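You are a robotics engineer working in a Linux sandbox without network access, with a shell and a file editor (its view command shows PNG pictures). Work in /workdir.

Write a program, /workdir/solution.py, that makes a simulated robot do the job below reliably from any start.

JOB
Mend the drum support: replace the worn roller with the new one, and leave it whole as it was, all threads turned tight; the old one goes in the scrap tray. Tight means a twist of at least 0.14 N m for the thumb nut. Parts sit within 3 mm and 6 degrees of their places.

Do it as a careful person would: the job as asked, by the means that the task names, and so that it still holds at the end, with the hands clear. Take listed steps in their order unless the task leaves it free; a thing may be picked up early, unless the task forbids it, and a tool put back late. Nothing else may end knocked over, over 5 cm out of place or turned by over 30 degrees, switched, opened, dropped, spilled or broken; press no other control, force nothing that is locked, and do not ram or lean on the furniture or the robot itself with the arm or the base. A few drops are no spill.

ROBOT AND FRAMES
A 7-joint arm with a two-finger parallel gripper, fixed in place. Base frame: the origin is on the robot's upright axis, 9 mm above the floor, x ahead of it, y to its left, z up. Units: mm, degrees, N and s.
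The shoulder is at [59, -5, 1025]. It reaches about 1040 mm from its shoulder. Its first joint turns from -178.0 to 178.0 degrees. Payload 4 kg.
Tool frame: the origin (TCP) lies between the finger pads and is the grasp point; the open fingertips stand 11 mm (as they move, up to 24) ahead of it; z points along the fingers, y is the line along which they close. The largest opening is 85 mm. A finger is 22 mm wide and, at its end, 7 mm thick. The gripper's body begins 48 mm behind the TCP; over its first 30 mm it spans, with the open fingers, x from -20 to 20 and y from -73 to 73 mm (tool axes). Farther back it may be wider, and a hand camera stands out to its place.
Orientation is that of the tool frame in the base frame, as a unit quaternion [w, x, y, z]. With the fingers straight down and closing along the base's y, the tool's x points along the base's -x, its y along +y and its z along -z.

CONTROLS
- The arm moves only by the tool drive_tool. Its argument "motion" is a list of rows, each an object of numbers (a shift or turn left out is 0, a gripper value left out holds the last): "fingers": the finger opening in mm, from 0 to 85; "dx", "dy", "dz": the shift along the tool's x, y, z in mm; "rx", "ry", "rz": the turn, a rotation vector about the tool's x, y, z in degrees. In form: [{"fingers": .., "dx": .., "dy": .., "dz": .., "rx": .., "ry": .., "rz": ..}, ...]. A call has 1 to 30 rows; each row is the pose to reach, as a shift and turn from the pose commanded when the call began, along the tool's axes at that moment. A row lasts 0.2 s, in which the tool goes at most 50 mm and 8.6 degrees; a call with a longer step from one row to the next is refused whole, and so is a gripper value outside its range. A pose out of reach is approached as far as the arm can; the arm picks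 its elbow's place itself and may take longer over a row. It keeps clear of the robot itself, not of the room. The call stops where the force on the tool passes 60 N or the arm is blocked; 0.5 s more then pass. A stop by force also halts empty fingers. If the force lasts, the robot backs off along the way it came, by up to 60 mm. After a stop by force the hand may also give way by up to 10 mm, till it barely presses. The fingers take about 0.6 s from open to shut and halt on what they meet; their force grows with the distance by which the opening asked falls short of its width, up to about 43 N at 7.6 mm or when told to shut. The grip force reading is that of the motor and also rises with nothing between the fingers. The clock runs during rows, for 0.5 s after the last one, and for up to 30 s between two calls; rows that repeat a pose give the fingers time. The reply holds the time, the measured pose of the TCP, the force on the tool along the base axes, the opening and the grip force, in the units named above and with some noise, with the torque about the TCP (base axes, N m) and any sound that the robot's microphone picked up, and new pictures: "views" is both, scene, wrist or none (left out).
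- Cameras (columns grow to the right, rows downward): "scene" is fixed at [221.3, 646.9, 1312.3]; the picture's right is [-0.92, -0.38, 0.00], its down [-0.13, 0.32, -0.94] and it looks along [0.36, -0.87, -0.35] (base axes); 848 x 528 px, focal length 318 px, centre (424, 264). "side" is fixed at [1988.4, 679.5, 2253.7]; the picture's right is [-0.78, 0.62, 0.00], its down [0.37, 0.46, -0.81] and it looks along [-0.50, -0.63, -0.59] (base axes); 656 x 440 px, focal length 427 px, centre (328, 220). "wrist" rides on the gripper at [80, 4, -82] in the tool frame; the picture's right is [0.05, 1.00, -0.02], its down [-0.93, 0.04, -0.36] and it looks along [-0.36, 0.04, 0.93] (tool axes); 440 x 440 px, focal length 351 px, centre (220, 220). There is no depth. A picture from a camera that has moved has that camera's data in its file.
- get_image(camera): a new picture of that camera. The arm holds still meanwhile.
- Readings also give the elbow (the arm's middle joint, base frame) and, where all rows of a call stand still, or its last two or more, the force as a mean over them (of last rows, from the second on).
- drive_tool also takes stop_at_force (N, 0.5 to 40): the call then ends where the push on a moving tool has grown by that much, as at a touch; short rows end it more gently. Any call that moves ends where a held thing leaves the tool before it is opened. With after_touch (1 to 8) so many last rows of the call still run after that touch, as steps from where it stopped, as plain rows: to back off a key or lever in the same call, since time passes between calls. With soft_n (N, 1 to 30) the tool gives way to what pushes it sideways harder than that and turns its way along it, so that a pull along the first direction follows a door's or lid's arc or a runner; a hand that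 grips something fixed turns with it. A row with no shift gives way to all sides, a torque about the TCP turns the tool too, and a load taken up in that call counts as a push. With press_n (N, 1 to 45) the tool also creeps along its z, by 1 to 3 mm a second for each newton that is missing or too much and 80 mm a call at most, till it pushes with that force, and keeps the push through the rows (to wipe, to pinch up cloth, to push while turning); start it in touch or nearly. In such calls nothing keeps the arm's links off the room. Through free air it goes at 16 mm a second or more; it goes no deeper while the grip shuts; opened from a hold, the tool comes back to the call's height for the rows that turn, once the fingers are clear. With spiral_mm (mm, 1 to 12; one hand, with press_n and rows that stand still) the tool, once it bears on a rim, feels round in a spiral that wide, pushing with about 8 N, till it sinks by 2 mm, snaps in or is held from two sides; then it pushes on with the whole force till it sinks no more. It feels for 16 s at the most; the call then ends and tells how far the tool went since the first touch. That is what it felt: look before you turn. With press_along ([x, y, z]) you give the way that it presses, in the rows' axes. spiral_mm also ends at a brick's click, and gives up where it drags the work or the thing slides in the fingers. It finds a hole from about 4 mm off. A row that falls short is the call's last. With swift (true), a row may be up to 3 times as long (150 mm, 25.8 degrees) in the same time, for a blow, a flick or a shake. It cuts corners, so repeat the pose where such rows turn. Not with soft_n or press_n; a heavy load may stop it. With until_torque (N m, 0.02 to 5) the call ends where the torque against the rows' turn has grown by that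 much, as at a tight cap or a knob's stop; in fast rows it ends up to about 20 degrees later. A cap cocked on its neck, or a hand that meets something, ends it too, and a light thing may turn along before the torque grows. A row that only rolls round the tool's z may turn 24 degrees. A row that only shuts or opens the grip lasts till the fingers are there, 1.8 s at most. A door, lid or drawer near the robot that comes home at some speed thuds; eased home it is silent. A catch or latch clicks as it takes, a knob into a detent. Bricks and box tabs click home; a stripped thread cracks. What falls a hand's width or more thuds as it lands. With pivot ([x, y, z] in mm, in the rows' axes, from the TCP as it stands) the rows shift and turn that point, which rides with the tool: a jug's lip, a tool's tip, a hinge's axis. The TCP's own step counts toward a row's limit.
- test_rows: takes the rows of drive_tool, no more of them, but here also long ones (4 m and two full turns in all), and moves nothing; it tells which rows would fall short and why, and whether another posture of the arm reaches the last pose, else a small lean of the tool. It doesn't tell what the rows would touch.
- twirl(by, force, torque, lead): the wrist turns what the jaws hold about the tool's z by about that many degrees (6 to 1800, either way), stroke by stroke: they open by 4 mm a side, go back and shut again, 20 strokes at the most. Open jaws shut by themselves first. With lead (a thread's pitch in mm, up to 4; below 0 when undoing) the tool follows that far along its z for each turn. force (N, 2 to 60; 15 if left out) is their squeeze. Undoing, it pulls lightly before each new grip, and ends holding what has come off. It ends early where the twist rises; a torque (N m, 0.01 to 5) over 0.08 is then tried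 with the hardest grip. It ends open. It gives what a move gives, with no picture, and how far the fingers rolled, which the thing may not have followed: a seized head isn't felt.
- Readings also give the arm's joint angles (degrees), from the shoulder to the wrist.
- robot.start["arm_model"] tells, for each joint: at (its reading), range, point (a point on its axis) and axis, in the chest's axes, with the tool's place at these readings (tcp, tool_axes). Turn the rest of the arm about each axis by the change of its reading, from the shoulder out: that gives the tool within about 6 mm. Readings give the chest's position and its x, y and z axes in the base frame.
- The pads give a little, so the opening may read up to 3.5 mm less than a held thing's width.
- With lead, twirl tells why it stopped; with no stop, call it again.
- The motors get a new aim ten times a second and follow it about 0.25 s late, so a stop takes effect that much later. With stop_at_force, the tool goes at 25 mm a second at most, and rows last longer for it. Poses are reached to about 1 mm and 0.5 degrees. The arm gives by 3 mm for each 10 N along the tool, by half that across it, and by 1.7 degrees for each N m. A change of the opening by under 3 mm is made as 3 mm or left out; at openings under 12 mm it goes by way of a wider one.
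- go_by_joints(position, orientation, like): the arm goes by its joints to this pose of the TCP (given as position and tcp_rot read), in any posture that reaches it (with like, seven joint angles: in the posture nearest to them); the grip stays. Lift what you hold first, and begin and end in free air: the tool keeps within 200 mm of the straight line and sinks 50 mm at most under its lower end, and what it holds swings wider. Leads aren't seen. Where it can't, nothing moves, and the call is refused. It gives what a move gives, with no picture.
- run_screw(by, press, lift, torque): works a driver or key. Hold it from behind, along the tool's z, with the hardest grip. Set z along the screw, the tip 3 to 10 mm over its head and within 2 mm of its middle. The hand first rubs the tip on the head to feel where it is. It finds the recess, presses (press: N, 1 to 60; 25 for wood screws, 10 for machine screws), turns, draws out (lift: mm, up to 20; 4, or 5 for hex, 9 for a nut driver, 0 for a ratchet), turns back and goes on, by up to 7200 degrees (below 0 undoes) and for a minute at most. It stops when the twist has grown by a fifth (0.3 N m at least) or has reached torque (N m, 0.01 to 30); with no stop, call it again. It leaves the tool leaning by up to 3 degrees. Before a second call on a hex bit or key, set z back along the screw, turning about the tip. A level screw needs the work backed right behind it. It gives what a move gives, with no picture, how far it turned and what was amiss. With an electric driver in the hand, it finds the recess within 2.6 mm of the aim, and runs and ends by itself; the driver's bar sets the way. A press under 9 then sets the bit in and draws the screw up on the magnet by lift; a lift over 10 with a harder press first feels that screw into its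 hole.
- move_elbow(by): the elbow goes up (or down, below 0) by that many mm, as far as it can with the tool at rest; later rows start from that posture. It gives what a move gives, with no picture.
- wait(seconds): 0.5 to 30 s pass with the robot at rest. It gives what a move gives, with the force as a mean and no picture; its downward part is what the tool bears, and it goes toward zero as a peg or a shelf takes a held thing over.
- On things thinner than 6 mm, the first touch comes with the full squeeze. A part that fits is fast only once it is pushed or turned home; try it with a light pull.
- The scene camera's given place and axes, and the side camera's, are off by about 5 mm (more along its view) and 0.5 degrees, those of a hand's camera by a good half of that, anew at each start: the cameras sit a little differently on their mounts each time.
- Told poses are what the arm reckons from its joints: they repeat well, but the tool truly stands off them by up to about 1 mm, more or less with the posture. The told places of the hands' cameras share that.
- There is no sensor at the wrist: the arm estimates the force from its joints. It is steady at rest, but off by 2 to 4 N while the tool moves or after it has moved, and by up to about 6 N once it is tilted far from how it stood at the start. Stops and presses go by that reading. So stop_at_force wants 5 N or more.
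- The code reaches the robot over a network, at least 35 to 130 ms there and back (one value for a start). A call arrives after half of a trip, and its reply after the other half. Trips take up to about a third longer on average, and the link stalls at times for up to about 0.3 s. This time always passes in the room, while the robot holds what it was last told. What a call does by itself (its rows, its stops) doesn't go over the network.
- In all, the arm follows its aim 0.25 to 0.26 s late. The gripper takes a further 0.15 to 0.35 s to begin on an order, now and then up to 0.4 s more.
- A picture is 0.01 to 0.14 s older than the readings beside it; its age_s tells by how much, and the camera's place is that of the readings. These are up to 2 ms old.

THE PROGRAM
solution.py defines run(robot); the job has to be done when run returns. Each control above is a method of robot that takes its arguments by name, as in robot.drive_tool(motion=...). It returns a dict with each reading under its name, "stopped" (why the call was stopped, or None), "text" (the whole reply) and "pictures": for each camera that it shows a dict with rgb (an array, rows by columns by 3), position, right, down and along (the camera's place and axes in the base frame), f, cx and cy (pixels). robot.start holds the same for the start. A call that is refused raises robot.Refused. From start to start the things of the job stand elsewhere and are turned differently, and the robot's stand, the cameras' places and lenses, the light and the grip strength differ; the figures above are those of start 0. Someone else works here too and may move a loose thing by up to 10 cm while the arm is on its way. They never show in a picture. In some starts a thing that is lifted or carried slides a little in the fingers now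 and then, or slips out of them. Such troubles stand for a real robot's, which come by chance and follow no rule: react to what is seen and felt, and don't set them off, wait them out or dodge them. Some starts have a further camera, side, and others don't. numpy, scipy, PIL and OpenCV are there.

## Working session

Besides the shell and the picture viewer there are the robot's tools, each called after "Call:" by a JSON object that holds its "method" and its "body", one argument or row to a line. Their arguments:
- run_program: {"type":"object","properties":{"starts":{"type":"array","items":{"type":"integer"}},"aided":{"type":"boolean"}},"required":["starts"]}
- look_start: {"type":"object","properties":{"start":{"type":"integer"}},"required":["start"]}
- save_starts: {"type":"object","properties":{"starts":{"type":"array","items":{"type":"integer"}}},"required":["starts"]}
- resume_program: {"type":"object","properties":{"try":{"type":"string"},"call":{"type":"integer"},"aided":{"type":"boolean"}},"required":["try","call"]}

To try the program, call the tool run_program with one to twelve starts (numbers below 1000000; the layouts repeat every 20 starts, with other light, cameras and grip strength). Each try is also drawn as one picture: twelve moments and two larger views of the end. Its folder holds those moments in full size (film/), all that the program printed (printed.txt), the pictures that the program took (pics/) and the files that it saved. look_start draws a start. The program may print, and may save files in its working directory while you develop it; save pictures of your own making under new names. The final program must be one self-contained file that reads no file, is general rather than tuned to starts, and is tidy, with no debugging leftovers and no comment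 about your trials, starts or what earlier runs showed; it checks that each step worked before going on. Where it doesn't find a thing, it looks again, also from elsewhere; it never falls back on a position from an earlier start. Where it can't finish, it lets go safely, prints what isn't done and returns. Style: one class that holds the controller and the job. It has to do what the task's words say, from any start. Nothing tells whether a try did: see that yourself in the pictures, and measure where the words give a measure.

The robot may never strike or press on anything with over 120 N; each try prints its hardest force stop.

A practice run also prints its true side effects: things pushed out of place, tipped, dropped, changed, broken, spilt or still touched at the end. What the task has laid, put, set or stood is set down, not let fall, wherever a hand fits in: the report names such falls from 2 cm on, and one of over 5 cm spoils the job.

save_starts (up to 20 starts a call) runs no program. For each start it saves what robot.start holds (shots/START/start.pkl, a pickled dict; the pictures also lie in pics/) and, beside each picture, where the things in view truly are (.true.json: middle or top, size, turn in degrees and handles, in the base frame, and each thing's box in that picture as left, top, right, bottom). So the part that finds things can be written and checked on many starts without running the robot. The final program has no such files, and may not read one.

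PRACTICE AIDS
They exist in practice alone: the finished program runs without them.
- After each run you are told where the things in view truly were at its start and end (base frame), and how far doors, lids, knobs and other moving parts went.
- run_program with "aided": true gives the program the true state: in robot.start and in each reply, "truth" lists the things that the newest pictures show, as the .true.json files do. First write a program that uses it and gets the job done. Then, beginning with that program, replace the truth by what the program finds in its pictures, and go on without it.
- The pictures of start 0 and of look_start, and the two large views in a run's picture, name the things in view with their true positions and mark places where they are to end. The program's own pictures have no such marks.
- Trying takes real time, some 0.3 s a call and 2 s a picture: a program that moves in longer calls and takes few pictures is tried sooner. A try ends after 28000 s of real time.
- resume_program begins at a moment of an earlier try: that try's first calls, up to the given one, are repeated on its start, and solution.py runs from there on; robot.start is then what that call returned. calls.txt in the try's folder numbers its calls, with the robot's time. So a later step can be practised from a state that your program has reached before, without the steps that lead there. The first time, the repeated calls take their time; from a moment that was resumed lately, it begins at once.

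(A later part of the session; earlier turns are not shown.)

Call:
{"method": "run_program", "body": {
  "starts": [21,22,24,26,27,28,29,30,31,32,33,34],
  "aided": true
}}

```text
start 21: the program ran to its end; ended at 863 s after 508 calls; force stops 0; side effects: none; picture: runs/011_start21/film.png
truly, at the start (base frame, mm): roller bracket middle [404.0, -317.0, 771.0], turned -88.0 degrees; new roller middle [450.0, -24.0, 745.0], turned -166.0 degrees; spacer middle [401.0, -249.0, 781.0], turned -88.0 degrees; new roller middle [407.0, -384.0, 762.0], turned -88.0 degrees; spacer middle [407.0, -384.0, 781.0], turned -88.0 degrees; keeper bar middle [404.0, -317.0, 797.0], turned -88.0 degrees; thumb nut middle [401.0, -249.0, 804.0], turned 24.0 degrees; thumb nut middle [407.0, -384.0, 801.0], turned -88.0 degrees; worn roller middle [401.0, -249.0, 762.0], turned -88.0 degrees; scrap top [461.0, -540.0, 738.0], turned -47.0 degrees
truly, at the end (base frame, mm): roller bracket middle [403.0, -312.0, 771.0], turned -88.0 degrees; new roller middle [401.0, -246.0, 762.0], turned -74.0 degrees; spacer middle [401.0, -245.0, 781.0], turned -81.0 degrees; new roller middle [406.0, -379.0, 762.0], turned -88.0 degrees; keeper bar middle [404.0, -312.0, 797.0], turned -88.0 degrees; thumb nut middle [401.0, -245.0, 801.0], turned -73.0 degrees; thumb nut middle [406.0, -380.0, 801.0], turned -4.0 degrees; worn roller middle [462.0, -540.0, 749.0], turned 134.0 degrees; scrap top [461.0, -541.0, 738.0], turned -47.0 degrees; dryer roller parts board middle [447.0, -294.0, 730.0], turned -89.0 degrees; scrap tray middle [461.0, -541.0, 748.0], turned -47.0 degrees; drum support leaflet middle [716.0, -296.0, 859.0], turned -97.0 degrees
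The roller is replaced, both nuts are tight and the worn roller is in the tray.

start 22: the program ran to its end; ended at 42 s after 29 calls; force stops 0; side effects: none; picture: runs/011_start22/film.png
truly, at the start (base frame, mm): roller bracket middle [617.0, 173.0, 789.0], turned -36.0 degrees; new roller middle [404.0, 448.0, 763.0], turned 60.0 degrees; spacer middle [563.0, 212.0, 798.0], turned -36.0 degrees; new roller middle [671.0, 135.0, 780.0], turned -36.0 degrees; keeper bar middle [617.0, 173.0, 814.0], turned -36.0 degrees; thumb nut middle [563.0, 212.0, 820.0], turned 69.0 degrees; thumb nut middle [671.0, 135.0, 820.0], turned 158.0 degrees; worn roller middle [563.0, 212.0, 780.0], turned -36.0 degrees; scrap top [808.0, 73.0, 757.0], turned -105.0 degrees
truly, at the end (base frame, mm): roller bracket middle [617.0, 173.0, 789.0], turned -36.0 degrees; new roller middle [404.0, 448.0, 763.0], turned 60.0 degrees; spacer middle [563.0, 212.0, 798.0], turned -36.0 degrees; new roller middle [671.0, 135.0, 780.0], turned -36.0 degrees; keeper bar middle [617.0, 173.0, 814.0], turned -36.0 degrees; thumb nut middle [563.0, 212.0, 820.0], turned 69.0 degrees; thumb nut middle [671.0, 135.0, 820.0], turned 158.0 degrees; worn roller middle [563.0, 212.0, 780.0], turned -36.0 degrees; scrap top [808.0, 73.0, 757.0], turned -105.0 degrees; scrap tray middle [808.0, 73.0, 766.0], turned -105.0 degrees; dryer roller parts board middle [623.0, 218.0, 748.0], turned -46.0 degrees; drum support leaflet middle [779.0, 408.0, 877.0], turned -46.0 degrees
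Stopped: the arm could not get where it had to go. Not done: find the work, undo the first nut, undo the second nut, take off the bar, take off the spacer, scrap the worn roller, fit the new roller, refit the spacer, refit the bar, tighten the first nut, tighten the second nut.

start 24: the program ran to its end; ended at 409 s after 219 calls; force stops 0; side effects: none; picture: runs/011_start24/film.png
truly, at the start (base frame, mm): roller bracket middle [527.0, 234.0, 785.0], turned -46.0 degrees; new roller middle [356.0, 345.0, 758.0], turned -96.0 degrees; spacer middle [478.0, 284.0, 795.0], turned -46.0 degrees; new roller middle [575.0, 184.0, 776.0], turned -46.0 degrees; spacer middle [575.0, 184.0, 795.0], turned -46.0 degrees; keeper bar middle [527.0, 234.0, 812.0], turned -46.0 degrees; thumb nut middle [478.0, 284.0, 817.0], turned 61.0 degrees; thumb nut middle [575.0, 184.0, 817.0], turned -46.0 degrees; worn roller middle [478.0, 284.0, 776.0], turned -46.0 degrees; scrap top [774.0, 85.0, 751.0], turned 159.0 degrees; dryer roller parts board middle [585.0, 232.0, 743.0], turned -40.0 degrees; drum support leaflet middle [736.0, 437.0, 872.0], turned -44.0 degrees
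truly, at the end (base frame, mm): roller bracket middle [529.0, 230.0, 785.0], turned -46.0 degrees; new roller middle [356.0, 345.0, 758.0], turned -96.0 degrees; spacer middle [447.0, 450.0, 756.0], turned -16.0 degrees; new roller middle [578.0, 180.0, 776.0], turned -46.0 degrees; spacer middle [578.0, 180.0, 795.0], turned -46.0 degrees; keeper bar middle [591.0, 298.0, 757.0], turned -46.0 degrees; thumb nut middle [439.0, 378.0, 756.0], turned -30.0 degrees; thumb nut middle [703.0, 194.0, 756.0], turned -122.0 degrees; worn roller middle [360.0, 450.0, 759.0], turned -46.0 degrees; scrap top [774.0, 85.0, 751.0], turned 159.0 degrees; small orange t-shirt middle [275.0, 757.0, 770.0], its own corners (two of the hem, then the upper outer ends) [[262.0, 726.0, 748.0], [284.0, 740.0, 740.0], [378.0, 741.0, 740.0], [183.0, 805.0, 741.0]], the middle of its top edge [293.0, 801.0, 741.0], 21% lying open; dryer roller parts board middle [585.0, 231.0, 743.0], turned -40.0 degrees; drum support leaflet middle [736.0, 437.0, 872.0], turned -44.0 degrees
Stopped: the arm could not get where it had to go. Not done: scrap the worn roller, fit the new roller, refit the spacer, refit the bar, tighten the first nut, tighten the second nut.

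start 26: the program ran to its end; ended at 765 s after 457 calls; force stops 0; side effects: none; picture: runs/011_start26/film.png
truly, at the start (base frame, mm): roller bracket middle [472.0, 406.0, 774.0], turned -51.0 degrees; new roller middle [320.0, 533.0, 749.0], turned 142.0 degrees; new roller middle [513.0, 355.0, 766.0], turned -51.0 degrees; spacer middle [513.0, 355.0, 783.0], turned -51.0 degrees; keeper bar middle [472.0, 406.0, 800.0], turned -51.0 degrees; thumb nut middle [430.0, 458.0, 806.0], turned 145.0 degrees; thumb nut middle [513.0, 355.0, 806.0], turned 149.0 degrees; worn roller middle [430.0, 458.0, 766.0], turned -51.0 degrees; scrap top [676.0, 175.0, 742.0], turned -164.0 degrees; dryer roller parts board middle [502.0, 346.0, 734.0], turned -46.0 degrees; scrap tray middle [676.0, 175.0, 752.0], turned -164.0 degrees
truly, at the end (base frame, mm): roller bracket middle [470.0, 407.0, 774.0], turned -52.0 degrees; new roller middle [428.0, 458.0, 766.0], turned -154.0 degrees; new roller middle [511.0, 355.0, 766.0], turned -52.0 degrees; keeper bar middle [470.0, 407.0, 800.0], turned -51.0 degrees; thumb nut middle [429.0, 459.0, 804.0], turned -124.0 degrees; thumb nut middle [511.0, 355.0, 804.0], turned -147.0 degrees; worn roller middle [675.0, 176.0, 752.0], turned -164.0 degrees; scrap top [677.0, 176.0, 742.0], turned -164.0 degrees; dryer roller parts board middle [502.0, 347.0, 734.0], turned -46.0 degrees; drum support leaflet middle [695.0, 512.0, 862.0], turned -45.0 degrees; scrap tray middle [677.0, 176.0, 752.0], turned -164.0 degrees
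The roller is replaced, both nuts are tight and the worn roller is in the tray.

start 27: the program ran to its end; ended at 383 s after 224 calls; force stops 0; side effects: none; picture: runs/011_start27/film.png
truly, at the start (base frame, mm): roller bracket middle [546.0, 117.0, 787.0], turned -42.0 degrees; new roller middle [486.0, 367.0, 760.0], turned 31.0 degrees; new roller middle [598.0, 70.0, 778.0], turned -42.0 degrees; keeper bar middle [546.0, 117.0, 814.0], turned -42.0 degrees; thumb nut middle [494.0, 164.0, 820.0], turned 15.0 degrees; thumb nut middle [598.0, 70.0, 819.0], turned 55.0 degrees; worn roller middle [494.0, 164.0, 778.0], turned -42.0 degrees; scrap top [783.0, -18.0, 754.0], turned 117.0 degrees
truly, at the end (base frame, mm): roller bracket middle [548.0, 122.0, 787.0], turned -41.0 degrees; new roller middle [486.0, 367.0, 760.0], turned 31.0 degrees; spacer middle [466.0, 276.0, 757.0], turned -41.0 degrees; new roller middle [600.0, 76.0, 778.0], turned -41.0 degrees; spacer middle [600.0, 76.0, 797.0], turned -41.0 degrees; keeper bar middle [611.0, 189.0, 758.0], turned -41.0 degrees; thumb nut middle [409.0, 222.0, 757.0], turned 64.0 degrees; thumb nut middle [722.0, 78.0, 757.0], turned -26.0 degrees; worn roller middle [387.0, 309.0, 760.0], turned -71.0 degrees; dryer roller parts board middle [600.0, 150.0, 745.0], turned -44.0 degrees; small orange t-shirt middle [352.0, 694.0, 772.0], its own corners (two of the hem, then the upper outer ends) [[336.0, 665.0, 750.0], [359.0, 677.0, 742.0], [453.0, 668.0, 742.0], [266.0, 751.0, 743.0]], the middle of its top edge [374.0, 736.0, 743.0], 21% lying open; drum support leaflet middle [814.0, 345.0, 874.0], turned -54.0 degrees
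Stopped: the arm could not get where it had to go. Not done: scrap the worn roller, fit the new roller, refit the spacer, refit the bar, tighten the first nut, tighten the second nut.

start 28: the program ran to its end; ended at 723 s after 414 calls; force stops 0; side effects: none; picture: runs/011_start28/film.png
truly, at the start (base frame, mm): roller bracket middle [516.0, 260.0, 789.0], turned -42.0 degrees; new roller middle [379.0, 473.0, 763.0], turned 18.0 degrees; spacer middle [466.0, 304.0, 798.0], turned -42.0 degrees; new roller middle [566.0, 215.0, 780.0], turned -42.0 degrees; keeper bar middle [516.0, 260.0, 814.0], turned -42.0 degrees; thumb nut middle [466.0, 304.0, 819.0], turned -42.0 degrees; thumb nut middle [566.0, 215.0, 819.0], turned -42.0 degrees; worn roller middle [466.0, 304.0, 780.0], turned -42.0 degrees; scrap top [729.0, 165.0, 756.0], turned 102.0 degrees; dryer roller parts board middle [591.0, 232.0, 748.0], turned -44.0 degrees
truly, at the end (base frame, mm): roller bracket middle [511.0, 265.0, 789.0], turned -41.0 degrees; new roller middle [461.0, 309.0, 780.0], turned 112.0 degrees; spacer middle [461.0, 309.0, 798.0], turned -26.0 degrees; new roller middle [561.0, 221.0, 780.0], turned -41.0 degrees; keeper bar middle [511.0, 264.0, 814.0], turned -41.0 degrees; thumb nut middle [461.0, 309.0, 819.0], turned -7.0 degrees; thumb nut middle [561.0, 221.0, 819.0], turned -32.0 degrees; worn roller middle [728.0, 166.0, 767.0], turned -169.0 degrees; scrap top [729.0, 166.0, 756.0], turned 102.0 degrees; dryer roller parts board middle [591.0, 233.0, 748.0], turned -44.0 degrees; scrap tray middle [729.0, 166.0, 766.0], turned 102.0 degrees; drum support leaflet middle [782.0, 431.0, 877.0], turned -52.0 degrees
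The roller is replaced, both nuts are tight and the worn roller is in the tray.

start 29: the program ran to its end; ended at 788 s after 458 calls; force stops 0; side effects: none; picture: runs/011_start29/film.png
truly, at the start (base frame, mm): roller bracket middle [583.0, 252.0, 770.0], turned -63.0 degrees; new roller middle [406.0, 493.0, 744.0], turned -169.0 degrees; new roller middle [612.0, 193.0, 761.0], turned -63.0 degrees; keeper bar middle [583.0, 252.0, 795.0], turned -63.0 degrees; thumb nut middle [553.0, 311.0, 800.0], turned 173.0 degrees; thumb nut middle [612.0, 193.0, 800.0], turned 74.0 degrees; worn roller middle [553.0, 311.0, 761.0], turned -63.0 degrees; scrap top [715.0, 110.0, 738.0], turned 136.0 degrees; scrap tray middle [715.0, 110.0, 749.0], turned 136.0 degrees
truly, at the end (base frame, mm): roller bracket middle [583.0, 252.0, 770.0], turned -64.0 degrees; new roller middle [554.0, 310.0, 761.0], turned -128.0 degrees; new roller middle [612.0, 193.0, 761.0], turned -64.0 degrees; keeper bar middle [583.0, 251.0, 795.0], turned -64.0 degrees; thumb nut middle [554.0, 311.0, 799.0], turned -16.0 degrees; thumb nut middle [612.0, 193.0, 799.0], turned -158.0 degrees; worn roller middle [713.0, 109.0, 748.0], turned -135.0 degrees; scrap top [715.0, 111.0, 738.0], turned 136.0 degrees; scrap tray middle [715.0, 111.0, 749.0], turned 136.0 degrees; dryer roller parts board middle [538.0, 273.0, 730.0], turned -50.0 degrees; drum support leaflet middle [763.0, 425.0, 858.0], turned -48.0 degrees
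The roller is replaced, both nuts are tight and the worn roller is in the tray.

start 30: the program ran to its end; ended at 822 s after 498 calls; force stops 0; side effects: none; picture: runs/011_start30/film.png
truly, at the start (base frame, mm): roller bracket middle [243.0, 513.0, 772.0], turned 6.0 degrees; new roller middle [37.0, 586.0, 746.0], turned -7.0 degrees; spacer middle [176.0, 506.0, 782.0], turned 6.0 degrees; new roller middle [310.0, 520.0, 764.0], turned 6.0 degrees; keeper bar middle [243.0, 513.0, 798.0], turned 6.0 degrees; thumb nut middle [176.0, 506.0, 804.0], turned 83.0 degrees; thumb nut middle [310.0, 520.0, 804.0], turned 44.0 degrees; worn roller middle [176.0, 506.0, 764.0], turned 6.0 degrees; scrap top [468.0, 528.0, 740.0], turned 153.0 degrees; dryer roller parts board middle [219.0, 501.0, 731.0], turned 1.0 degrees
truly, at the end (base frame, mm): roller bracket middle [247.0, 510.0, 772.0], turned 7.0 degrees; new roller middle [181.0, 501.0, 764.0], turned 150.0 degrees; spacer middle [180.0, 502.0, 782.0], turned 29.0 degrees; new roller middle [314.0, 519.0, 764.0], turned 7.0 degrees; keeper bar middle [247.0, 511.0, 798.0], turned 7.0 degrees; thumb nut middle [181.0, 502.0, 803.0], turned 78.0 degrees; thumb nut middle [314.0, 519.0, 803.0], turned 26.0 degrees; worn roller middle [469.0, 527.0, 750.0], turned -117.0 degrees; scrap top [469.0, 528.0, 740.0], turned 153.0 degrees; dryer roller parts board middle [219.0, 501.0, 731.0], turned 1.0 degrees; scrap tray middle [469.0, 528.0, 750.0], turned 153.0 degrees; drum support leaflet middle [165.0, 764.0, 860.0], turned -5.0 degrees
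The roller is replaced, both nuts are tight and the worn roller is in the tray.

start 31: the program ran to its end; ended at 781 s after 455 calls; force stops 0; side effects: none; picture: runs/011_start31/film.png
truly, at the start (base frame, mm): roller bracket middle [487.0, 302.0, 771.0], turned -58.0 degrees; new roller middle [367.0, 459.0, 745.0], turned -4.0 degrees; spacer middle [451.0, 360.0, 781.0], turned -58.0 degrees; new roller middle [524.0, 245.0, 762.0], turned -58.0 degrees; spacer middle [524.0, 245.0, 781.0], turned -58.0 degrees; keeper bar middle [487.0, 302.0, 797.0], turned -58.0 degrees; thumb nut middle [451.0, 360.0, 801.0], turned -58.0 degrees; thumb nut middle [524.0, 245.0, 803.0], turned 37.0 degrees; worn roller middle [451.0, 360.0, 762.0], turned -58.0 degrees; scrap top [656.0, 75.0, 738.0], turned 124.0 degrees; dryer roller parts board middle [485.0, 262.0, 730.0], turned -47.0 degrees; drum support leaflet middle [683.0, 462.0, 858.0], turned -49.0 degrees; scrap tray middle [656.0, 75.0, 747.0], turned 124.0 degrees
truly, at the end (base frame, mm): roller bracket middle [482.0, 308.0, 771.0], turned -58.0 degrees; new roller middle [446.0, 366.0, 762.0], turned 28.0 degrees; spacer middle [446.0, 365.0, 781.0], turned -43.0 degrees; new roller middle [518.0, 250.0, 762.0], turned -58.0 degrees; spacer middle [518.0, 250.0, 781.0], turned -58.0 degrees; keeper bar middle [482.0, 309.0, 797.0], turned -58.0 degrees; thumb nut middle [446.0, 366.0, 801.0], turned -89.0 degrees; thumb nut middle [518.0, 250.0, 801.0], turned 126.0 degrees; worn roller middle [657.0, 76.0, 748.0], turned -146.0 degrees; scrap top [656.0, 75.0, 738.0], turned 124.0 degrees; dryer roller parts board middle [485.0, 262.0, 730.0], turned -47.0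 degrees; drum support leaflet middle [683.0, 462.0, 858.0], turned -49.0 degrees; scrap tray middle [656.0, 75.0, 747.0], turned 124.0 degrees
The roller is replaced, both nuts are tight and the worn roller is in the tray.

start 32: the program ran to its end; ended at 57 s after 35 calls; force stops 0; side effects: none; picture: runs/011_start32/film.png
truly, at the start (base frame, mm): roller bracket middle [584.0, 338.0, 787.0], turned -35.0 degrees; new roller middle [375.0, 367.0, 760.0], turned -139.0 degrees; spacer middle [527.0, 377.0, 797.0], turned -35.0 degrees; new roller middle [640.0, 298.0, 778.0], turned -35.0 degrees; keeper bar middle [584.0, 338.0, 814.0], turned -35.0 degrees; thumb nut middle [527.0, 377.0, 818.0], turned 59.0 degrees; thumb nut middle [640.0, 298.0, 820.0], turned 93.0 degrees; worn roller middle [527.0, 377.0, 778.0], turned -35.0 degrees; scrap top [743.0, 179.0, 754.0], turned -30.0 degrees
truly, at the end (base frame, mm): roller bracket middle [584.0, 338.0, 787.0], turned -35.0 degrees; new roller middle [375.0, 367.0, 760.0], turned -139.0 degrees; spacer middle [527.0, 377.0, 797.0], turned -35.0 degrees; new roller middle [640.0, 298.0, 778.0], turned -35.0 degrees; keeper bar middle [584.0, 338.0, 814.0], turned -35.0 degrees; thumb nut middle [527.0, 377.0, 818.0], turned 59.0 degrees; thumb nut middle [640.0, 298.0, 820.0], turned 93.0 degrees; worn roller middle [527.0, 377.0, 778.0], turned -35.0 degrees; scrap top [743.0, 179.0, 754.0], turned -30.0 degrees; scrap tray middle [743.0, 179.0, 764.0], turned -30.0 degrees; dryer roller parts board middle [594.0, 254.0, 745.0], turned -43.0 degrees; drum support leaflet middle [780.0, 485.0, 874.0], turned -33.0 degrees
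Stopped: the arm could not get where it had to go. Not done: find the work, undo the first nut, undo the second nut, take off the bar, take off the spacer, scrap the worn roller, fit the new roller, refit the spacer, refit the bar, tighten the first nut, tighten the second nut.

start 33: the program ran to its end; ended at 733 s after 419 calls; force stops 0; side effects: none; picture: runs/011_start33/film.png
truly, at the start (base frame, mm): roller bracket middle [568.0, 170.0, 782.0], turned -46.0 degrees; new roller middle [451.0, 378.0, 756.0], turned -1.0 degrees; spacer middle [522.0, 217.0, 791.0], turned -46.0 degrees; new roller middle [614.0, 123.0, 773.0], turned -46.0 degrees; spacer middle [614.0, 123.0, 791.0], turned -46.0 degrees; keeper bar middle [568.0, 170.0, 807.0], turned -46.0 degrees; thumb nut middle [522.0, 217.0, 812.0], turned -136.0 degrees; thumb nut middle [614.0, 123.0, 811.0], turned -46.0 degrees; worn roller middle [522.0, 217.0, 773.0], turned -46.0 degrees; scrap top [719.0, 3.0, 750.0], turned 87.0 degrees; dryer roller parts board middle [542.0, 193.0, 742.0], turned -46.0 degrees
truly, at the end (base frame, mm): roller bracket middle [566.0, 169.0, 782.0], turned -46.0 degrees; new roller middle [520.0, 216.0, 773.0], turned 148.0 degrees; spacer middle [520.0, 217.0, 791.0], turned -46.0 degrees; new roller middle [612.0, 122.0, 773.0], turned -46.0 degrees; spacer middle [612.0, 122.0, 791.0], turned -46.0 degrees; keeper bar middle [566.0, 169.0, 807.0], turned -46.0 degrees; thumb nut middle [520.0, 217.0, 811.0], turned 117.0 degrees; thumb nut middle [612.0, 122.0, 811.0], turned 164.0 degrees; worn roller middle [718.0, 3.0, 760.0], turned 178.0 degrees; scrap top [719.0, 4.0, 750.0], turned 87.0 degrees; dryer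 roller parts board middle [542.0, 193.0, 742.0], turned -46.0 degrees; scrap tray middle [719.0, 4.0, 760.0], turned 87.0 degrees; drum support leaflet middle [724.0, 366.0, 870.0], turned -51.0 degrees
The roller is replaced, both nuts are tight and the worn roller is in the tray.

start 34: the program ran to its end; ended at 911 s after 558 calls; force stops 0; side effects: none; picture: runs/011_start34/film.png
truly, at the start (base frame, mm): roller bracket middle [434.0, 304.0, 782.0], turned -48.0 degrees; new roller middle [274.0, 453.0, 757.0], turned 107.0 degrees; spacer middle [390.0, 352.0, 791.0], turned -48.0 degrees; new roller middle [478.0, 256.0, 773.0], turned -48.0 degrees; keeper bar middle [434.0, 304.0, 807.0], turned -48.0 degrees; thumb nut middle [390.0, 352.0, 811.0], turned -48.0 degrees; thumb nut middle [478.0, 256.0, 813.0], turned -38.0 degrees; worn roller middle [390.0, 352.0, 773.0], turned -48.0 degrees; scrap top [638.0, 181.0, 750.0], turned -143.0 degrees; dryer roller parts board middle [460.0, 340.0, 742.0], turned -43.0 degrees
truly, at the end (base frame, mm): roller bracket middle [499.0, 331.0, 782.0], turned -107.0 degrees; new roller middle [518.0, 393.0, 773.0], turned 121.0 degrees; spacer middle [518.0, 393.0, 791.0], turned -33.0 degrees; new roller middle [481.0, 269.0, 773.0], turned -107.0 degrees; spacer middle [481.0, 269.0, 791.0], turned -107.0 degrees; keeper bar middle [499.0, 331.0, 807.0], turned -106.0 degrees; thumb nut middle [518.0, 393.0, 811.0], turned 100.0 degrees; thumb nut middle [481.0, 269.0, 811.0], turned -102.0 degrees; worn roller middle [640.0, 182.0, 760.0], turned -142.0 degrees; scrap top [639.0, 181.0, 750.0], turned -143.0 degrees; dryer roller parts board middle [461.0, 341.0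, 742.0], turned -43.0 degrees; drum support leaflet middle [650.0, 541.0, 870.0], turned -44.0 degrees; scrap tray middle [639.0, 181.0, 760.0], turned -143.0 degrees
Stopped: the drum support was lost from sight. Not done: tighten the second nut.
```

```bash
cd /workdir && ls runs | tail -15 && sed -n 1,420p dev/main.py
```

```text
009_start26
009_start30
010_start20
011_start21
011_start22
011_start24
011_start26
011_start27
011_start28
011_start29
011_start30
011_start31
011_start32
011_start33
011_start34
"""Replaces the worn roller of a dryer's drum support and screws the support together again.

All things are found in the wrist camera's pictures by fitting edge models to them.
Units are mm, degrees, N and N m. The bracket's x axis points at the end that is mended.
"""
from types import SimpleNamespace as Record

import cv2
import numpy as np
from scipy.optimize import least_squares
from scipy.spatial.transform import Rotation


class DrumSupportRepair:
    UP = np.array([0.0, 0.0, 1.0])
    BENCH_LEVELS = (715, 745, 775)  # heights at which the first sweep looks for the bracket
    TRAVEL = 135                    # height of the TCP over the board while it crosses the work
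    OVERVIEW = 290                  # the same for pictures of a wide area
    UPRIGHT_REACH = 770             # farther out than this the tool has to lean
    SWING = 150                     # how far the wrist rolls with ease, either way from camera outward

    # Nominal sizes; the scale of the actual parts is measured.
    STUD_X, STUD_TOP, PITCH = 70.0, 76.0, 1.25
    # seat: height of the foot when mounted; tips: fingertips over the foot when gripped;
    # tint: bounds on red against blue, relative to the steel plate, on a ring (radius, height).
    PARTS = {
        'worn roller': Record(seat=18, height=22, width=55.7, tips=4, ring=(13, 21), tint=(0.06, 1)),
        'new roller': Record(seat=18, height=22, width=55.7, tips=4, ring=(13, 21), tint=(-1, 0.06)),
        'spacer': Record(seat=40, height=16, width=22, tips=3, ring=(8.5, 16), tint=(-1, -0.07)),
        'bar': Record(seat=56, height=18, width=8, tips=8, ring=(8, 5), tint=(-1, 1)),
        'nut': Record(seat=61, height=16, width=28, tips=5, ring=(10, 16), tint=(-0.07, 1)),
    }
    TIGHT = 0.18                    # twist that a nut must be felt to bear; the job asks for 0.14

    def __init__(self, robot):
        self.robot = robot
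        self.reply = robot.start
        self.shapes = self.make_shapes()
        self.bias = np.zeros(6)     # error of the wrist camera's told place and axes
        self.scale = 0.965
        self.bracket = None
        self.mounted = {}           # (kind, end) -> how far the part stands above its seat
        self.loose = {}             # (kind, end) -> the part as last seen or set down
        self.tray = None
        self.held = None            # the part in the fingers, with its pose in the tool frame
        self.thread = {}            # nut -> height over its seat at which it came off
        self.steel_tint = 0.0
        self.board = None
        self.adopt_measured_pose()

    # ------------------------------------------------------------------ geometry

    @staticmethod
    def bearing(vector):
        return np.degrees(np.arctan2(vector[1], vector[0]))

    @staticmethod
    def direction(angle):
        return np.array([np.cos(np.radians(angle)), np.sin(np.radians(angle)), 0.0])

    @staticmethod
    def nearest(angle, to, period=360):
        return to + (angle - to + period / 2) % period - period / 2

    @staticmethod
    def rotation(vector):
        return cv2.Rodrigues(np.radians(np.asarray(vector, float)))[0]

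    @staticmethod
    def ring(radius, z, count, x=0.0, facing=0):
        """Edge rows of a level circle; facing 1 shows only its near side, -1 its far side."""
        angle = np.arange(count) * 2 * np.pi / count
        out = np.c_[np.cos(angle), np.sin(angle), np.zeros(count)]
        return np.c_[out * radius + [x, 0, z], np.cross([0, 0, 1], out), out * facing, np.ones(count)]

    @staticmethod
    def line(start, stop, count, brightness=1.0):
        along = np.subtract(stop, start) / np.linalg.norm(np.subtract(stop, start))
        return np.c_[np.linspace(start, stop, count), np.tile([*along, 0, 0, 0, brightness], (count, 1))]

    def make_shapes(self):
        """Edges and bulk of each kind of thing, with the origin in the middle of its foot.

        An edge row is a point, its tangent, the side it is seen from and the weight of brightness
        against colour. A bulk row is a level slice: x, half length, half width, rounding, height.
        """
        ring, line = self.ring, self.line
        plate, plate_bulk, bar = [], [(0, 125, 45, 0, 4.7)], []
        for side in (-1, 1):
            plate += [ring(4, 4.7, 20, x=112 * side),
                      line((125 * side, -36, 4.7), (125 * side, 36, 4.7), 14, 0.3),
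                      line((-120, 45 * side, 11.3), (120, 45 * side, 11.3), 30, 0.15)]
            plate_bulk += [(self.STUD_X * side, 0, 0, 5, z) for z in range(28, 77, 12)]
            bar += [ring(4.6, 5, 20, x=self.STUD_X * side),
                    line((88 * side, -10, 5), (88 * side, 10, 5), 8),
                    line((-85, 12 * side, 5), (85, 12 * side, 5), 30)]
        roller = ([ring(18.85, 21, 40), ring(27.85, 20, 48, facing=-1), ring(27.85, 2, 48, facing=1),
                   ring(8.45, 21.4, 20)], [(0, 0, 0, 27.5, z) for z in (2, 11, 20)])
        shapes = {
            'plate': (plate, plate_bulk),
            'worn roller': roller,
            'new roller': roller,
            'spacer': ([ring(10.9, 15.5, 40, facing=-1), ring(10.9, 0.5, 40, facing=1), ring(5.5, 15.7, 18)],
                       [(0, 0, 0, 10.8, z) for z in (1, 8, 16)]),
            'bar': (bar, [(0, 88, 12, 0.5, 0), (0, 88, 12, 0.5, 5), (0, 28, 4, 0.5, 18)]),
            'nut': ([ring(13.9, 15.5, 48, facing=-1), ring(13.9, 6.2, 48, facing=1), ring(4.6, 15.5, 16)],
                    [(0, 0, 0, 13.8, 7), (0, 0, 0, 13.8, 16)]),
            'tray': ([np.zeros((0, 10))], [(0, 50, 50, 7, 29)]),
        }
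        return {kind: Record(edges=np.vstack(edges), bulk=np.array(bulk, float))
                for kind, (edges, bulk) in shapes.items()}

    def thing(self, kind, place, yaw=0.0, scale=None):
        return Record(kind=kind, place=np.array(place, float), yaw=yaw, axes=self.rotation(yaw * self.UP),
                      scale=scale or self.scale, edges=self.shapes[kind].edges)

    def seated(self, part, rise=0.0, plate=None):
        """The part as it sits on the bracket, where the stud hides the edges of its bore."""
        (kind, end), plate = part, plate or self.bracket
        offset = plate.scale * np.array([end * self.STUD_X, 0, self.PARTS[kind].seat])
        thing = self.thing(kind, plate.place + plate.axes @ offset + rise * self.UP, plate.yaw, plate.scale)
        thing.edges = thing.edges[np.hypot(*thing.edges[:, :2].T) > 9]
        return thing

    def known_things(self, but=None):
        things = [self.bracket] + [self.seated(part, rise) for part, rise in self.mounted.items() if part != but]
        things += [thing for part, thing in self.loose.items() if part != but]
        return things + ([self.tray] if self.tray else [])

    @staticmethod
    def edges_of(things):
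        return np.vstack([np.c_[t.place + t.scale * t.edges[:, :3] @ t.axes.T, t.edges[:, 3:6] @ t.axes.T,
                                t.edges[:, 6:9] @ t.axes.T, t.edges[:, 9]] for t in things])

    def slices(self, things):
        for thing in things:
            for x, length, width, rounding, z in thing.scale * self.shapes[thing.kind].bulk:
                yield Record(middle=thing.place + thing.axes @ [x, 0, z], axes=thing.axes[:2, :2],
                             half=(length, width), rounding=rounding)

    @staticmethod
    def distance(points, piece):
        """Level distance of points from a slice, below zero inside it."""
        beyond = np.abs((points[..., :2] - piece.middle[:2]) @ piece.axes) - piece.half
        return np.linalg.norm(np.maximum(beyond, 0), axis=-1) - piece.rounding

    def gap(self, points, things, above=-np.inf):
        """Level distance of points from whatever of the things stands higher than `above`."""
        gaps = [self.distance(points, piece) for piece in self.slices(things) if piece.middle[2] > above]
        return np.min(gaps + [np.full(points.shape[:-1], 999.0)], axis=0)

    # ------------------------------------------------------------------ arm

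    def measured_pose(self):
        w, x, y, z = self.reply['tcp_rot']
        return np.array(self.reply['position'], float), Rotation.from_quat([x, y, z, w]).as_matrix()

    def adopt_measured_pose(self):
        """After a stop, rows count from where the tool is; the last joint tells the wrist's winding."""
        self.place, self.axes = self.measured_pose()
        winding = self.bearing(self.place) + self.reply['joint angles'][6]
        self.heading = self.nearest(self.bearing(self.axes[:, 0]), winding)

    @staticmethod
    def fingertips(opening):
        """How far the fingertips stand ahead of the TCP."""
        return np.sqrt(57.5 ** 2 - (opening / 2 - 5.5) ** 2) - 33

    def grip_height(self, kind):
        """Height of the TCP over the foot of a gripped part."""
        return self.PARTS[kind].tips + self.fingertips(self.PARTS[kind].width * self.scale)

    def attitude(self, place, heading):
        """Tool axes with the fingers down and the camera toward `heading`, leaning out where it must."""
        x = self.direction(heading)
        lean = np.degrees(np.arcsin(np.clip((np.hypot(*place[:2]) - self.UPRIGHT_REACH) / 270, 0, 0.6)))
        upright = np.column_stack([x, np.cross(x, self.UP), -self.UP])
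        return self.rotation(lean * self.direction(self.bearing(place) - 90)) @ upright

    def drive(self, poses, fingers=None, **options):
        """Runs rows of shift and turn; tells whether they all ran."""
        rows = [dict(zip(('dx', 'dy', 'dz', 'rx', 'ry', 'rz'), map(float, pose))) for pose in poses]
        if fingers is not None:
            rows[0]['fingers'] = float(min(fingers, 85))
        self.reply = self.robot.drive_tool(motion=rows, **options)
        if self.reply['stopped'] or 'out of reach' in self.reply['text']:
            self.adopt_measured_pose()
            return False
        self.place = self.place + self.axes @ poses[-1][:3]
        self.axes = self.axes @ self.rotation(poses[-1][3:])
        return True

    def glide(self, place, heading, step, **options):
        """One straight move, turning on the way."""
        shift = self.axes.T @ (place - self.place)
        turn = Rotation.from_matrix(self.axes.T @ self.attitude(place, heading)).as_rotvec(degrees=True)
        count = int(np.clip(np.ceil(max(np.linalg.norm(shift) / step, np.linalg.norm(turn) / 8)), 1, 30))
        arrived = self.drive([np.r_[shift, turn] * (row + 1) / count for row in range(count)], **options)
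        if arrived:
            self.heading = heading
        return arrived

    def roll(self, angle, press=0.0, advance=0.0, **options):
        """Rolls the tool, clockwise from above, after going down by `press` and while going down by `advance`."""
        count = int(np.ceil(abs(angle) / 23.9))
        shares = np.arange(0 if press else 1, count + 1) / count
        arrived = self.drive([np.array([0, 0, press + advance * k, 0, 0, angle * k]) for k in shares], **options)
        if arrived:
            self.heading -= angle
        return arrived

    def move(self, place, heading=None, fingers=None):
        """Goes straight to a place through free air, then rolls what is left to the heading."""
        heading = self.heading if heading is None else heading
        for _ in range(4):
            on_the_way = min(np.linalg.norm(place - self.place) / 5 + 2, 150)
            passing = self.heading + np.clip(heading - self.heading, -on_the_way, on_the_way)
            if self.glide(place, passing, 40, fingers=fingers):
                if abs(passing - heading) < 0.01 or self.roll(passing - heading):
                    return
            if not self.reply['stopped']:
                self.reply = self.robot.move_elbow(by=200)
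        raise RuntimeError('the arm could not get where it had to go')

    def rise(self, height=TRAVEL):
        level = self.bracket.place[2] + height
        if self.place[2] < level - 1:
            self.move(np.r_[self.place[:2], level])

    def travel(self, place, heading, height=TRAVEL, fingers=None):
        """Crosses the work to stand `height` over the board at a place."""
        self.rise()
        self.move(np.r_[place[:2], self.bracket.place[2] + height], self.nearest(heading, self.bearing(place)), fingers)

    def inward(self, place):
        """The nearest easy heading at a place that has the camera on the robot's side, looking out."""
        return self.bearing(place) + np.copysign(self.SWING, self.heading - self.bearing(self.place))

    def feel_to(self, level, step=2.0, force=6):
        """Goes up or down to a level, slowly; tells whether something stopped the tool."""
        return not self.glide(np.r_[self.place[:2], level], self.heading, step, stop_at_force=force)

    def centre_on(self, place, yaw=None, tolerance=0.4):
        """Brings the held part, or else the TCP, over a place; each move errs anew, so corrections are damped."""
        for attempt in range(3):
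            position = self.carried().place if self.held else self.measured_pose()[0]
            axes = self.carried().axes if self.held else self.measured_pose()[1]
            miss = place - position
            twist = 0 if yaw is None else self.nearest(yaw - self.bearing(axes[:, 0]), 0, 180)
            if np.linalg.norm(miss[:2]) < tolerance and abs(twist) < 0.7 * tolerance:
                return
            shift = 0.4 * miss if attempt else miss + 0.5 * (self.measured_pose()[0] - self.place)
            self.move(self.place + shift * [1, 1, 0], self.heading + twist * (0.4 if attempt else 1))

    def set_fingers(self, opening):
        self.drive([np.zeros(6)], fingers=opening)

    def carried(self):
        """The held part in the base frame."""
        position, axes = self.measured_pose()
        thing = self.thing(self.held.part[0], position + axes @ self.held.place)
        thing.axes = axes @ self.held.axes
        thing.yaw = self.bearing(thing.axes[:, 0])
        return thing

    def note_held(self, part, thing):
        position, axes = self.measured_pose()
        self.held = Record(part=part, place=axes.T @ (thing.place - position), axes=axes.T @ thing.axes)

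    def grips(self, kind):
        return -4 < self.reply['gripper_width'] - self.PARTS[kind].width * self.scale < 2.5

    # ------------------------------------------------------------------ camera

    def look(self):
        self.drive([np.zeros(6)], views='wrist')
        picture = self.reply['pictures']['wrist']
        rgb = cv2.GaussianBlur(np.asarray(picture['rgb'], np.float32), (0, 0), 0.7)
        red, green, blue = cv2.split(rgb)
        return Record(rgb=rgb, features=np.dstack([rgb.mean(2), 0.7 * (red - blue), green - (red + blue) / 2]),
                      eye=np.array(picture['position'], float), focal=picture['f'],
                      axes=np.column_stack([picture['right'], picture['down'], picture['along']]),
                      centre=np.array([picture['cx'], picture['cy']]) - 0.5, tool=self.measured_pose(),
                      opening=self.reply['gripper_width'], held=[self.carried()] if self.held else [])

    def look_at(self, place, height, heading=None, ahead=30):
        """A picture from over a place, which then lies `ahead` of the TCP toward the camera."""
        heading = self.inward(place) if heading is None else heading
        stand = (place - ahead * self.direction(heading))[:2]
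        radius = np.linalg.norm(stand)
        self.travel(stand * np.clip(radius, 380, 740) / radius, heading, height, None if self.held else 85)
        return self.look()

    def camera(self, view, bias=None):
        bias = self.bias if bias is None else bias
        return view.eye + view.axes @ bias[:3], view.axes @ self.rotation(bias[3:])

    def project(self, view, points, bias=None):
        eye, axes = self.camera(view, bias)
        local = (points - eye) @ axes
        return view.centre + view.focal * local[..., :2] / np.maximum(local[..., 2:], 1)

    @staticmethod
    def sample(image, pixels):
        return cv2.remap(image, pixels.astype(np.float32), None, cv2.INTER_CUBIC, borderMode=cv2.BORDER_REPLICATE)

    def in_sight(self, view, points, covers=()):
        """Which points lie in the picture, hidden neither by the fingers nor by the covering things."""
        eye = self.camera(view)[0]
        pixels = self.project(view, points)
        seen = ((pixels > 4) & (pixels < np.array(view.rgb.shape[1::-1]) - 5)).all(-1)
        depth = points[..., 2:] - eye[2]
        for piece in self.slices(covers):
            crossing = eye + (points - eye) * (piece.middle[2] - eye[2]) / depth
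            seen &= (points[..., 2] > piece.middle[2] - 3) | (self.distance(crossing, piece) >= 0)
        position, axes = view.tool
        eye, points = (eye - position) @ axes, (points - position) @ axes
        for x in (11, 0, -11):
            crossing = eye + (points - eye) * (eye[0] - x) / np.maximum(eye[0] - points[..., :1], 1e-3)
            aside, z = np.abs(crossing[..., 1]) - view.opening / 2, crossing[..., 2]
            finger = (aside > -1) & (z < np.where(aside < 12, self.fingertips(view.opening) + 2, -8))
            seen &= ~(finger & (points[..., 0] < x + 1))
        return seen

    def plan(self, view, image, middle, half, cell):
        """The image redrawn on a level grid round `middle` (columns along x), and where that is in sight."""
        steps = np.arange(-half, half + 1) * float(cell)
        points = middle + np.dstack([*np.meshgrid(steps, steps), np.zeros((len(steps),) * 2)])
        blur = max(0.4 * cell * view.focal / (view.eye[2] - middle[2]), 0.1)
        redrawn = self.sample(cv2.GaussianBlur(image, (0, 0), blur), self.project(view, points))
        return redrawn, self.in_sight(view, points, view.held)

    @staticmethod
    def tint(rgb):
        return (rgb[..., 0] - rgb[..., 2]) / (rgb.sum(-1) + 30)

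    def tint_at(self, view, thing, points):
        pixels = self.project(view, thing.place + thing.scale * np.asarray(points)[:, :3] @ thing.axes.T)
        return np.median(self.tint(self.sample(view.rgb, pixels[None])))

    def has_its_colour(self, view, thing):
        part = self.PARTS[thing.kind]
        tint = self.tint_at(view, thing, self.ring(*part.ring, 24)) - self.steel_tint
        self.log('   tint', thing.kind, tint)  #DBG
        return part.tint[0] < tint < part.tint[1]

    # ------------------------------------------------------------------ model fitting

    def trace(self, view, things, covers, bias, reach):
        """For each model edge point in sight, the picture's edge within `reach` pixels across it."""
        edges = self.edges_of(things)
        facing = ((self.camera(view, bias)[0] - edges[:, :3]) * edges[:, 6:9]).sum(1) >= 0
        index = np.flatnonzero(facing & self.in_sight(view, edges[:, :3], [*things, *covers]))
        if not len(index):
            return Record(index=index, pixels=np.zeros((0, 2)), across=np.zeros((0, 2)), expected=0)
        pixels = self.project(view, edges[index, :3], bias)
        along = self.project(view, edges[index, :3] + 0.1 * edges[index, 3:6], bias) - pixels
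        along /= np.linalg.norm(along, axis=1, keepdims=True)
        across = along[:, ::-1] * [-1, 1]
        offsets = np.arange(-reach - 1, reach + 1.01, 0.25)
        grid = pixels[:, None] + offsets[:, None] * across[:, None]
        profile = np.mean([self.sample(view.features, grid + k * along[:, None]) for k in (-1, 0, 1)], axis=0)
        change = profile[:, 4:] - profile[:, :-4]
        change[..., 0] *= edges[index, 9:]
        strength, offsets = np.linalg.norm(change, axis=2), offsets[3:-3]
        before, here, after = strength[:, :-2], strength[:, 1:-1], strength[:, 2:]
        merit = here * ((here >= before) & (here > after) & (here > 3)) * np.exp(-0.7 * (offsets / reach) ** 2)
        exact = offsets + 0.125 * (before - after) / np.minimum(before - 2 * here + after, -1e-6)
        best = np.arange(len(index)), merit.argmax(1)
        found = merit[best] > 0
        return Record(index=index[found], pixels=(pixels + exact[best][:, None] * across)[found],
                      across=across[found], expected=len(index))

    def fit(self, views, model, guess, spread, covers=(), reaches=(6, 4, 2.5, 1.5, 1.5), bias=None):
        """Adjusts the numbers of `model` (numbers -> things) till its edges lie on those of the views.

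        `spread` is how far each number may be off; `bias` (numbers -> camera error) fits the camera too.
        Returns the numbers and, for each view, the share of the expected edges that it bears out.
        """
        guess, spread = np.array(guess, float), np.array(spread, float)
        bias = bias or (lambda _: self.bias)
        unit, state = np.eye(len(guess)), np.zeros(len(guess))

        def misses(at, traces):
            numbers = guess + spread * at
            points = self.edges_of(model(numbers))[:, :3]
            return [((self.project(view, points[t.index], bias(numbers)) - t.pixels) * t.across).sum(1)
                    for view, t in zip(views, traces)]

        for reach in reaches:
            numbers = guess + spread * state
            traces = [self.trace(view, model(numbers), covers, bias(numbers), reach) for view in views]
            miss = np.concatenate(misses(state, traces))
            slope = np.column_stack([np.concatenate(misses(state + 1e-3 * d, traces)) - miss for d in unit]) / 1e-3
            noise = max(0.35, reach / 5)
            for _ in range(3):
                weighted = slope.T / (9 * (noise ** 2 + miss ** 2))
                change = -np.linalg.solve(weighted @ slope + unit, weighted @ miss + state)
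                state, miss = state + change, miss + slope @ change
        support = [(np.abs(miss) < 1).sum() / max(t.expected, 30) for miss, t in zip(misses(state, traces), traces)]
        self.log_fit(views, model(guess + spread * state), traces, bias(guess + spread * state), support)  #DBG
        return guess + spread * state, np.array(support)

    def refine(self, views, thing, spread=(3, 3, 0.01, 3), covers=(), **options):
        """An upright thing with its place and yaw fitted to the views, and its support in the last one."""
        def model(numbers):
            fitted = self.thing(thing.kind, numbers[:3], numbers[3])
            fitted.edges = thing.edges
            return [fitted]

        spread = [*spread[:3], spread[3] if thing.kind == 'bar' else 0]
        numbers, support = self.fit(views, model, [*thing.place, thing.yaw], spread, covers, **options)
        return model(numbers)[0], support[-1]

    def candidates(self, view, things, middle, radius, cell, yaws, count=4):
        """The likeliest places and yaws, within `radius` of `middle`, of things modelled round the origin."""
        edges = self.edges_of(things)
        edges = edges[[self.gap(point, things, point[2] + 3) >= 0 for point in edges[:, :3]]]
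        extent = int(np.hypot(*edges[:, :2].T).max() / cell) + 2
        half = int(radius / cell)
```

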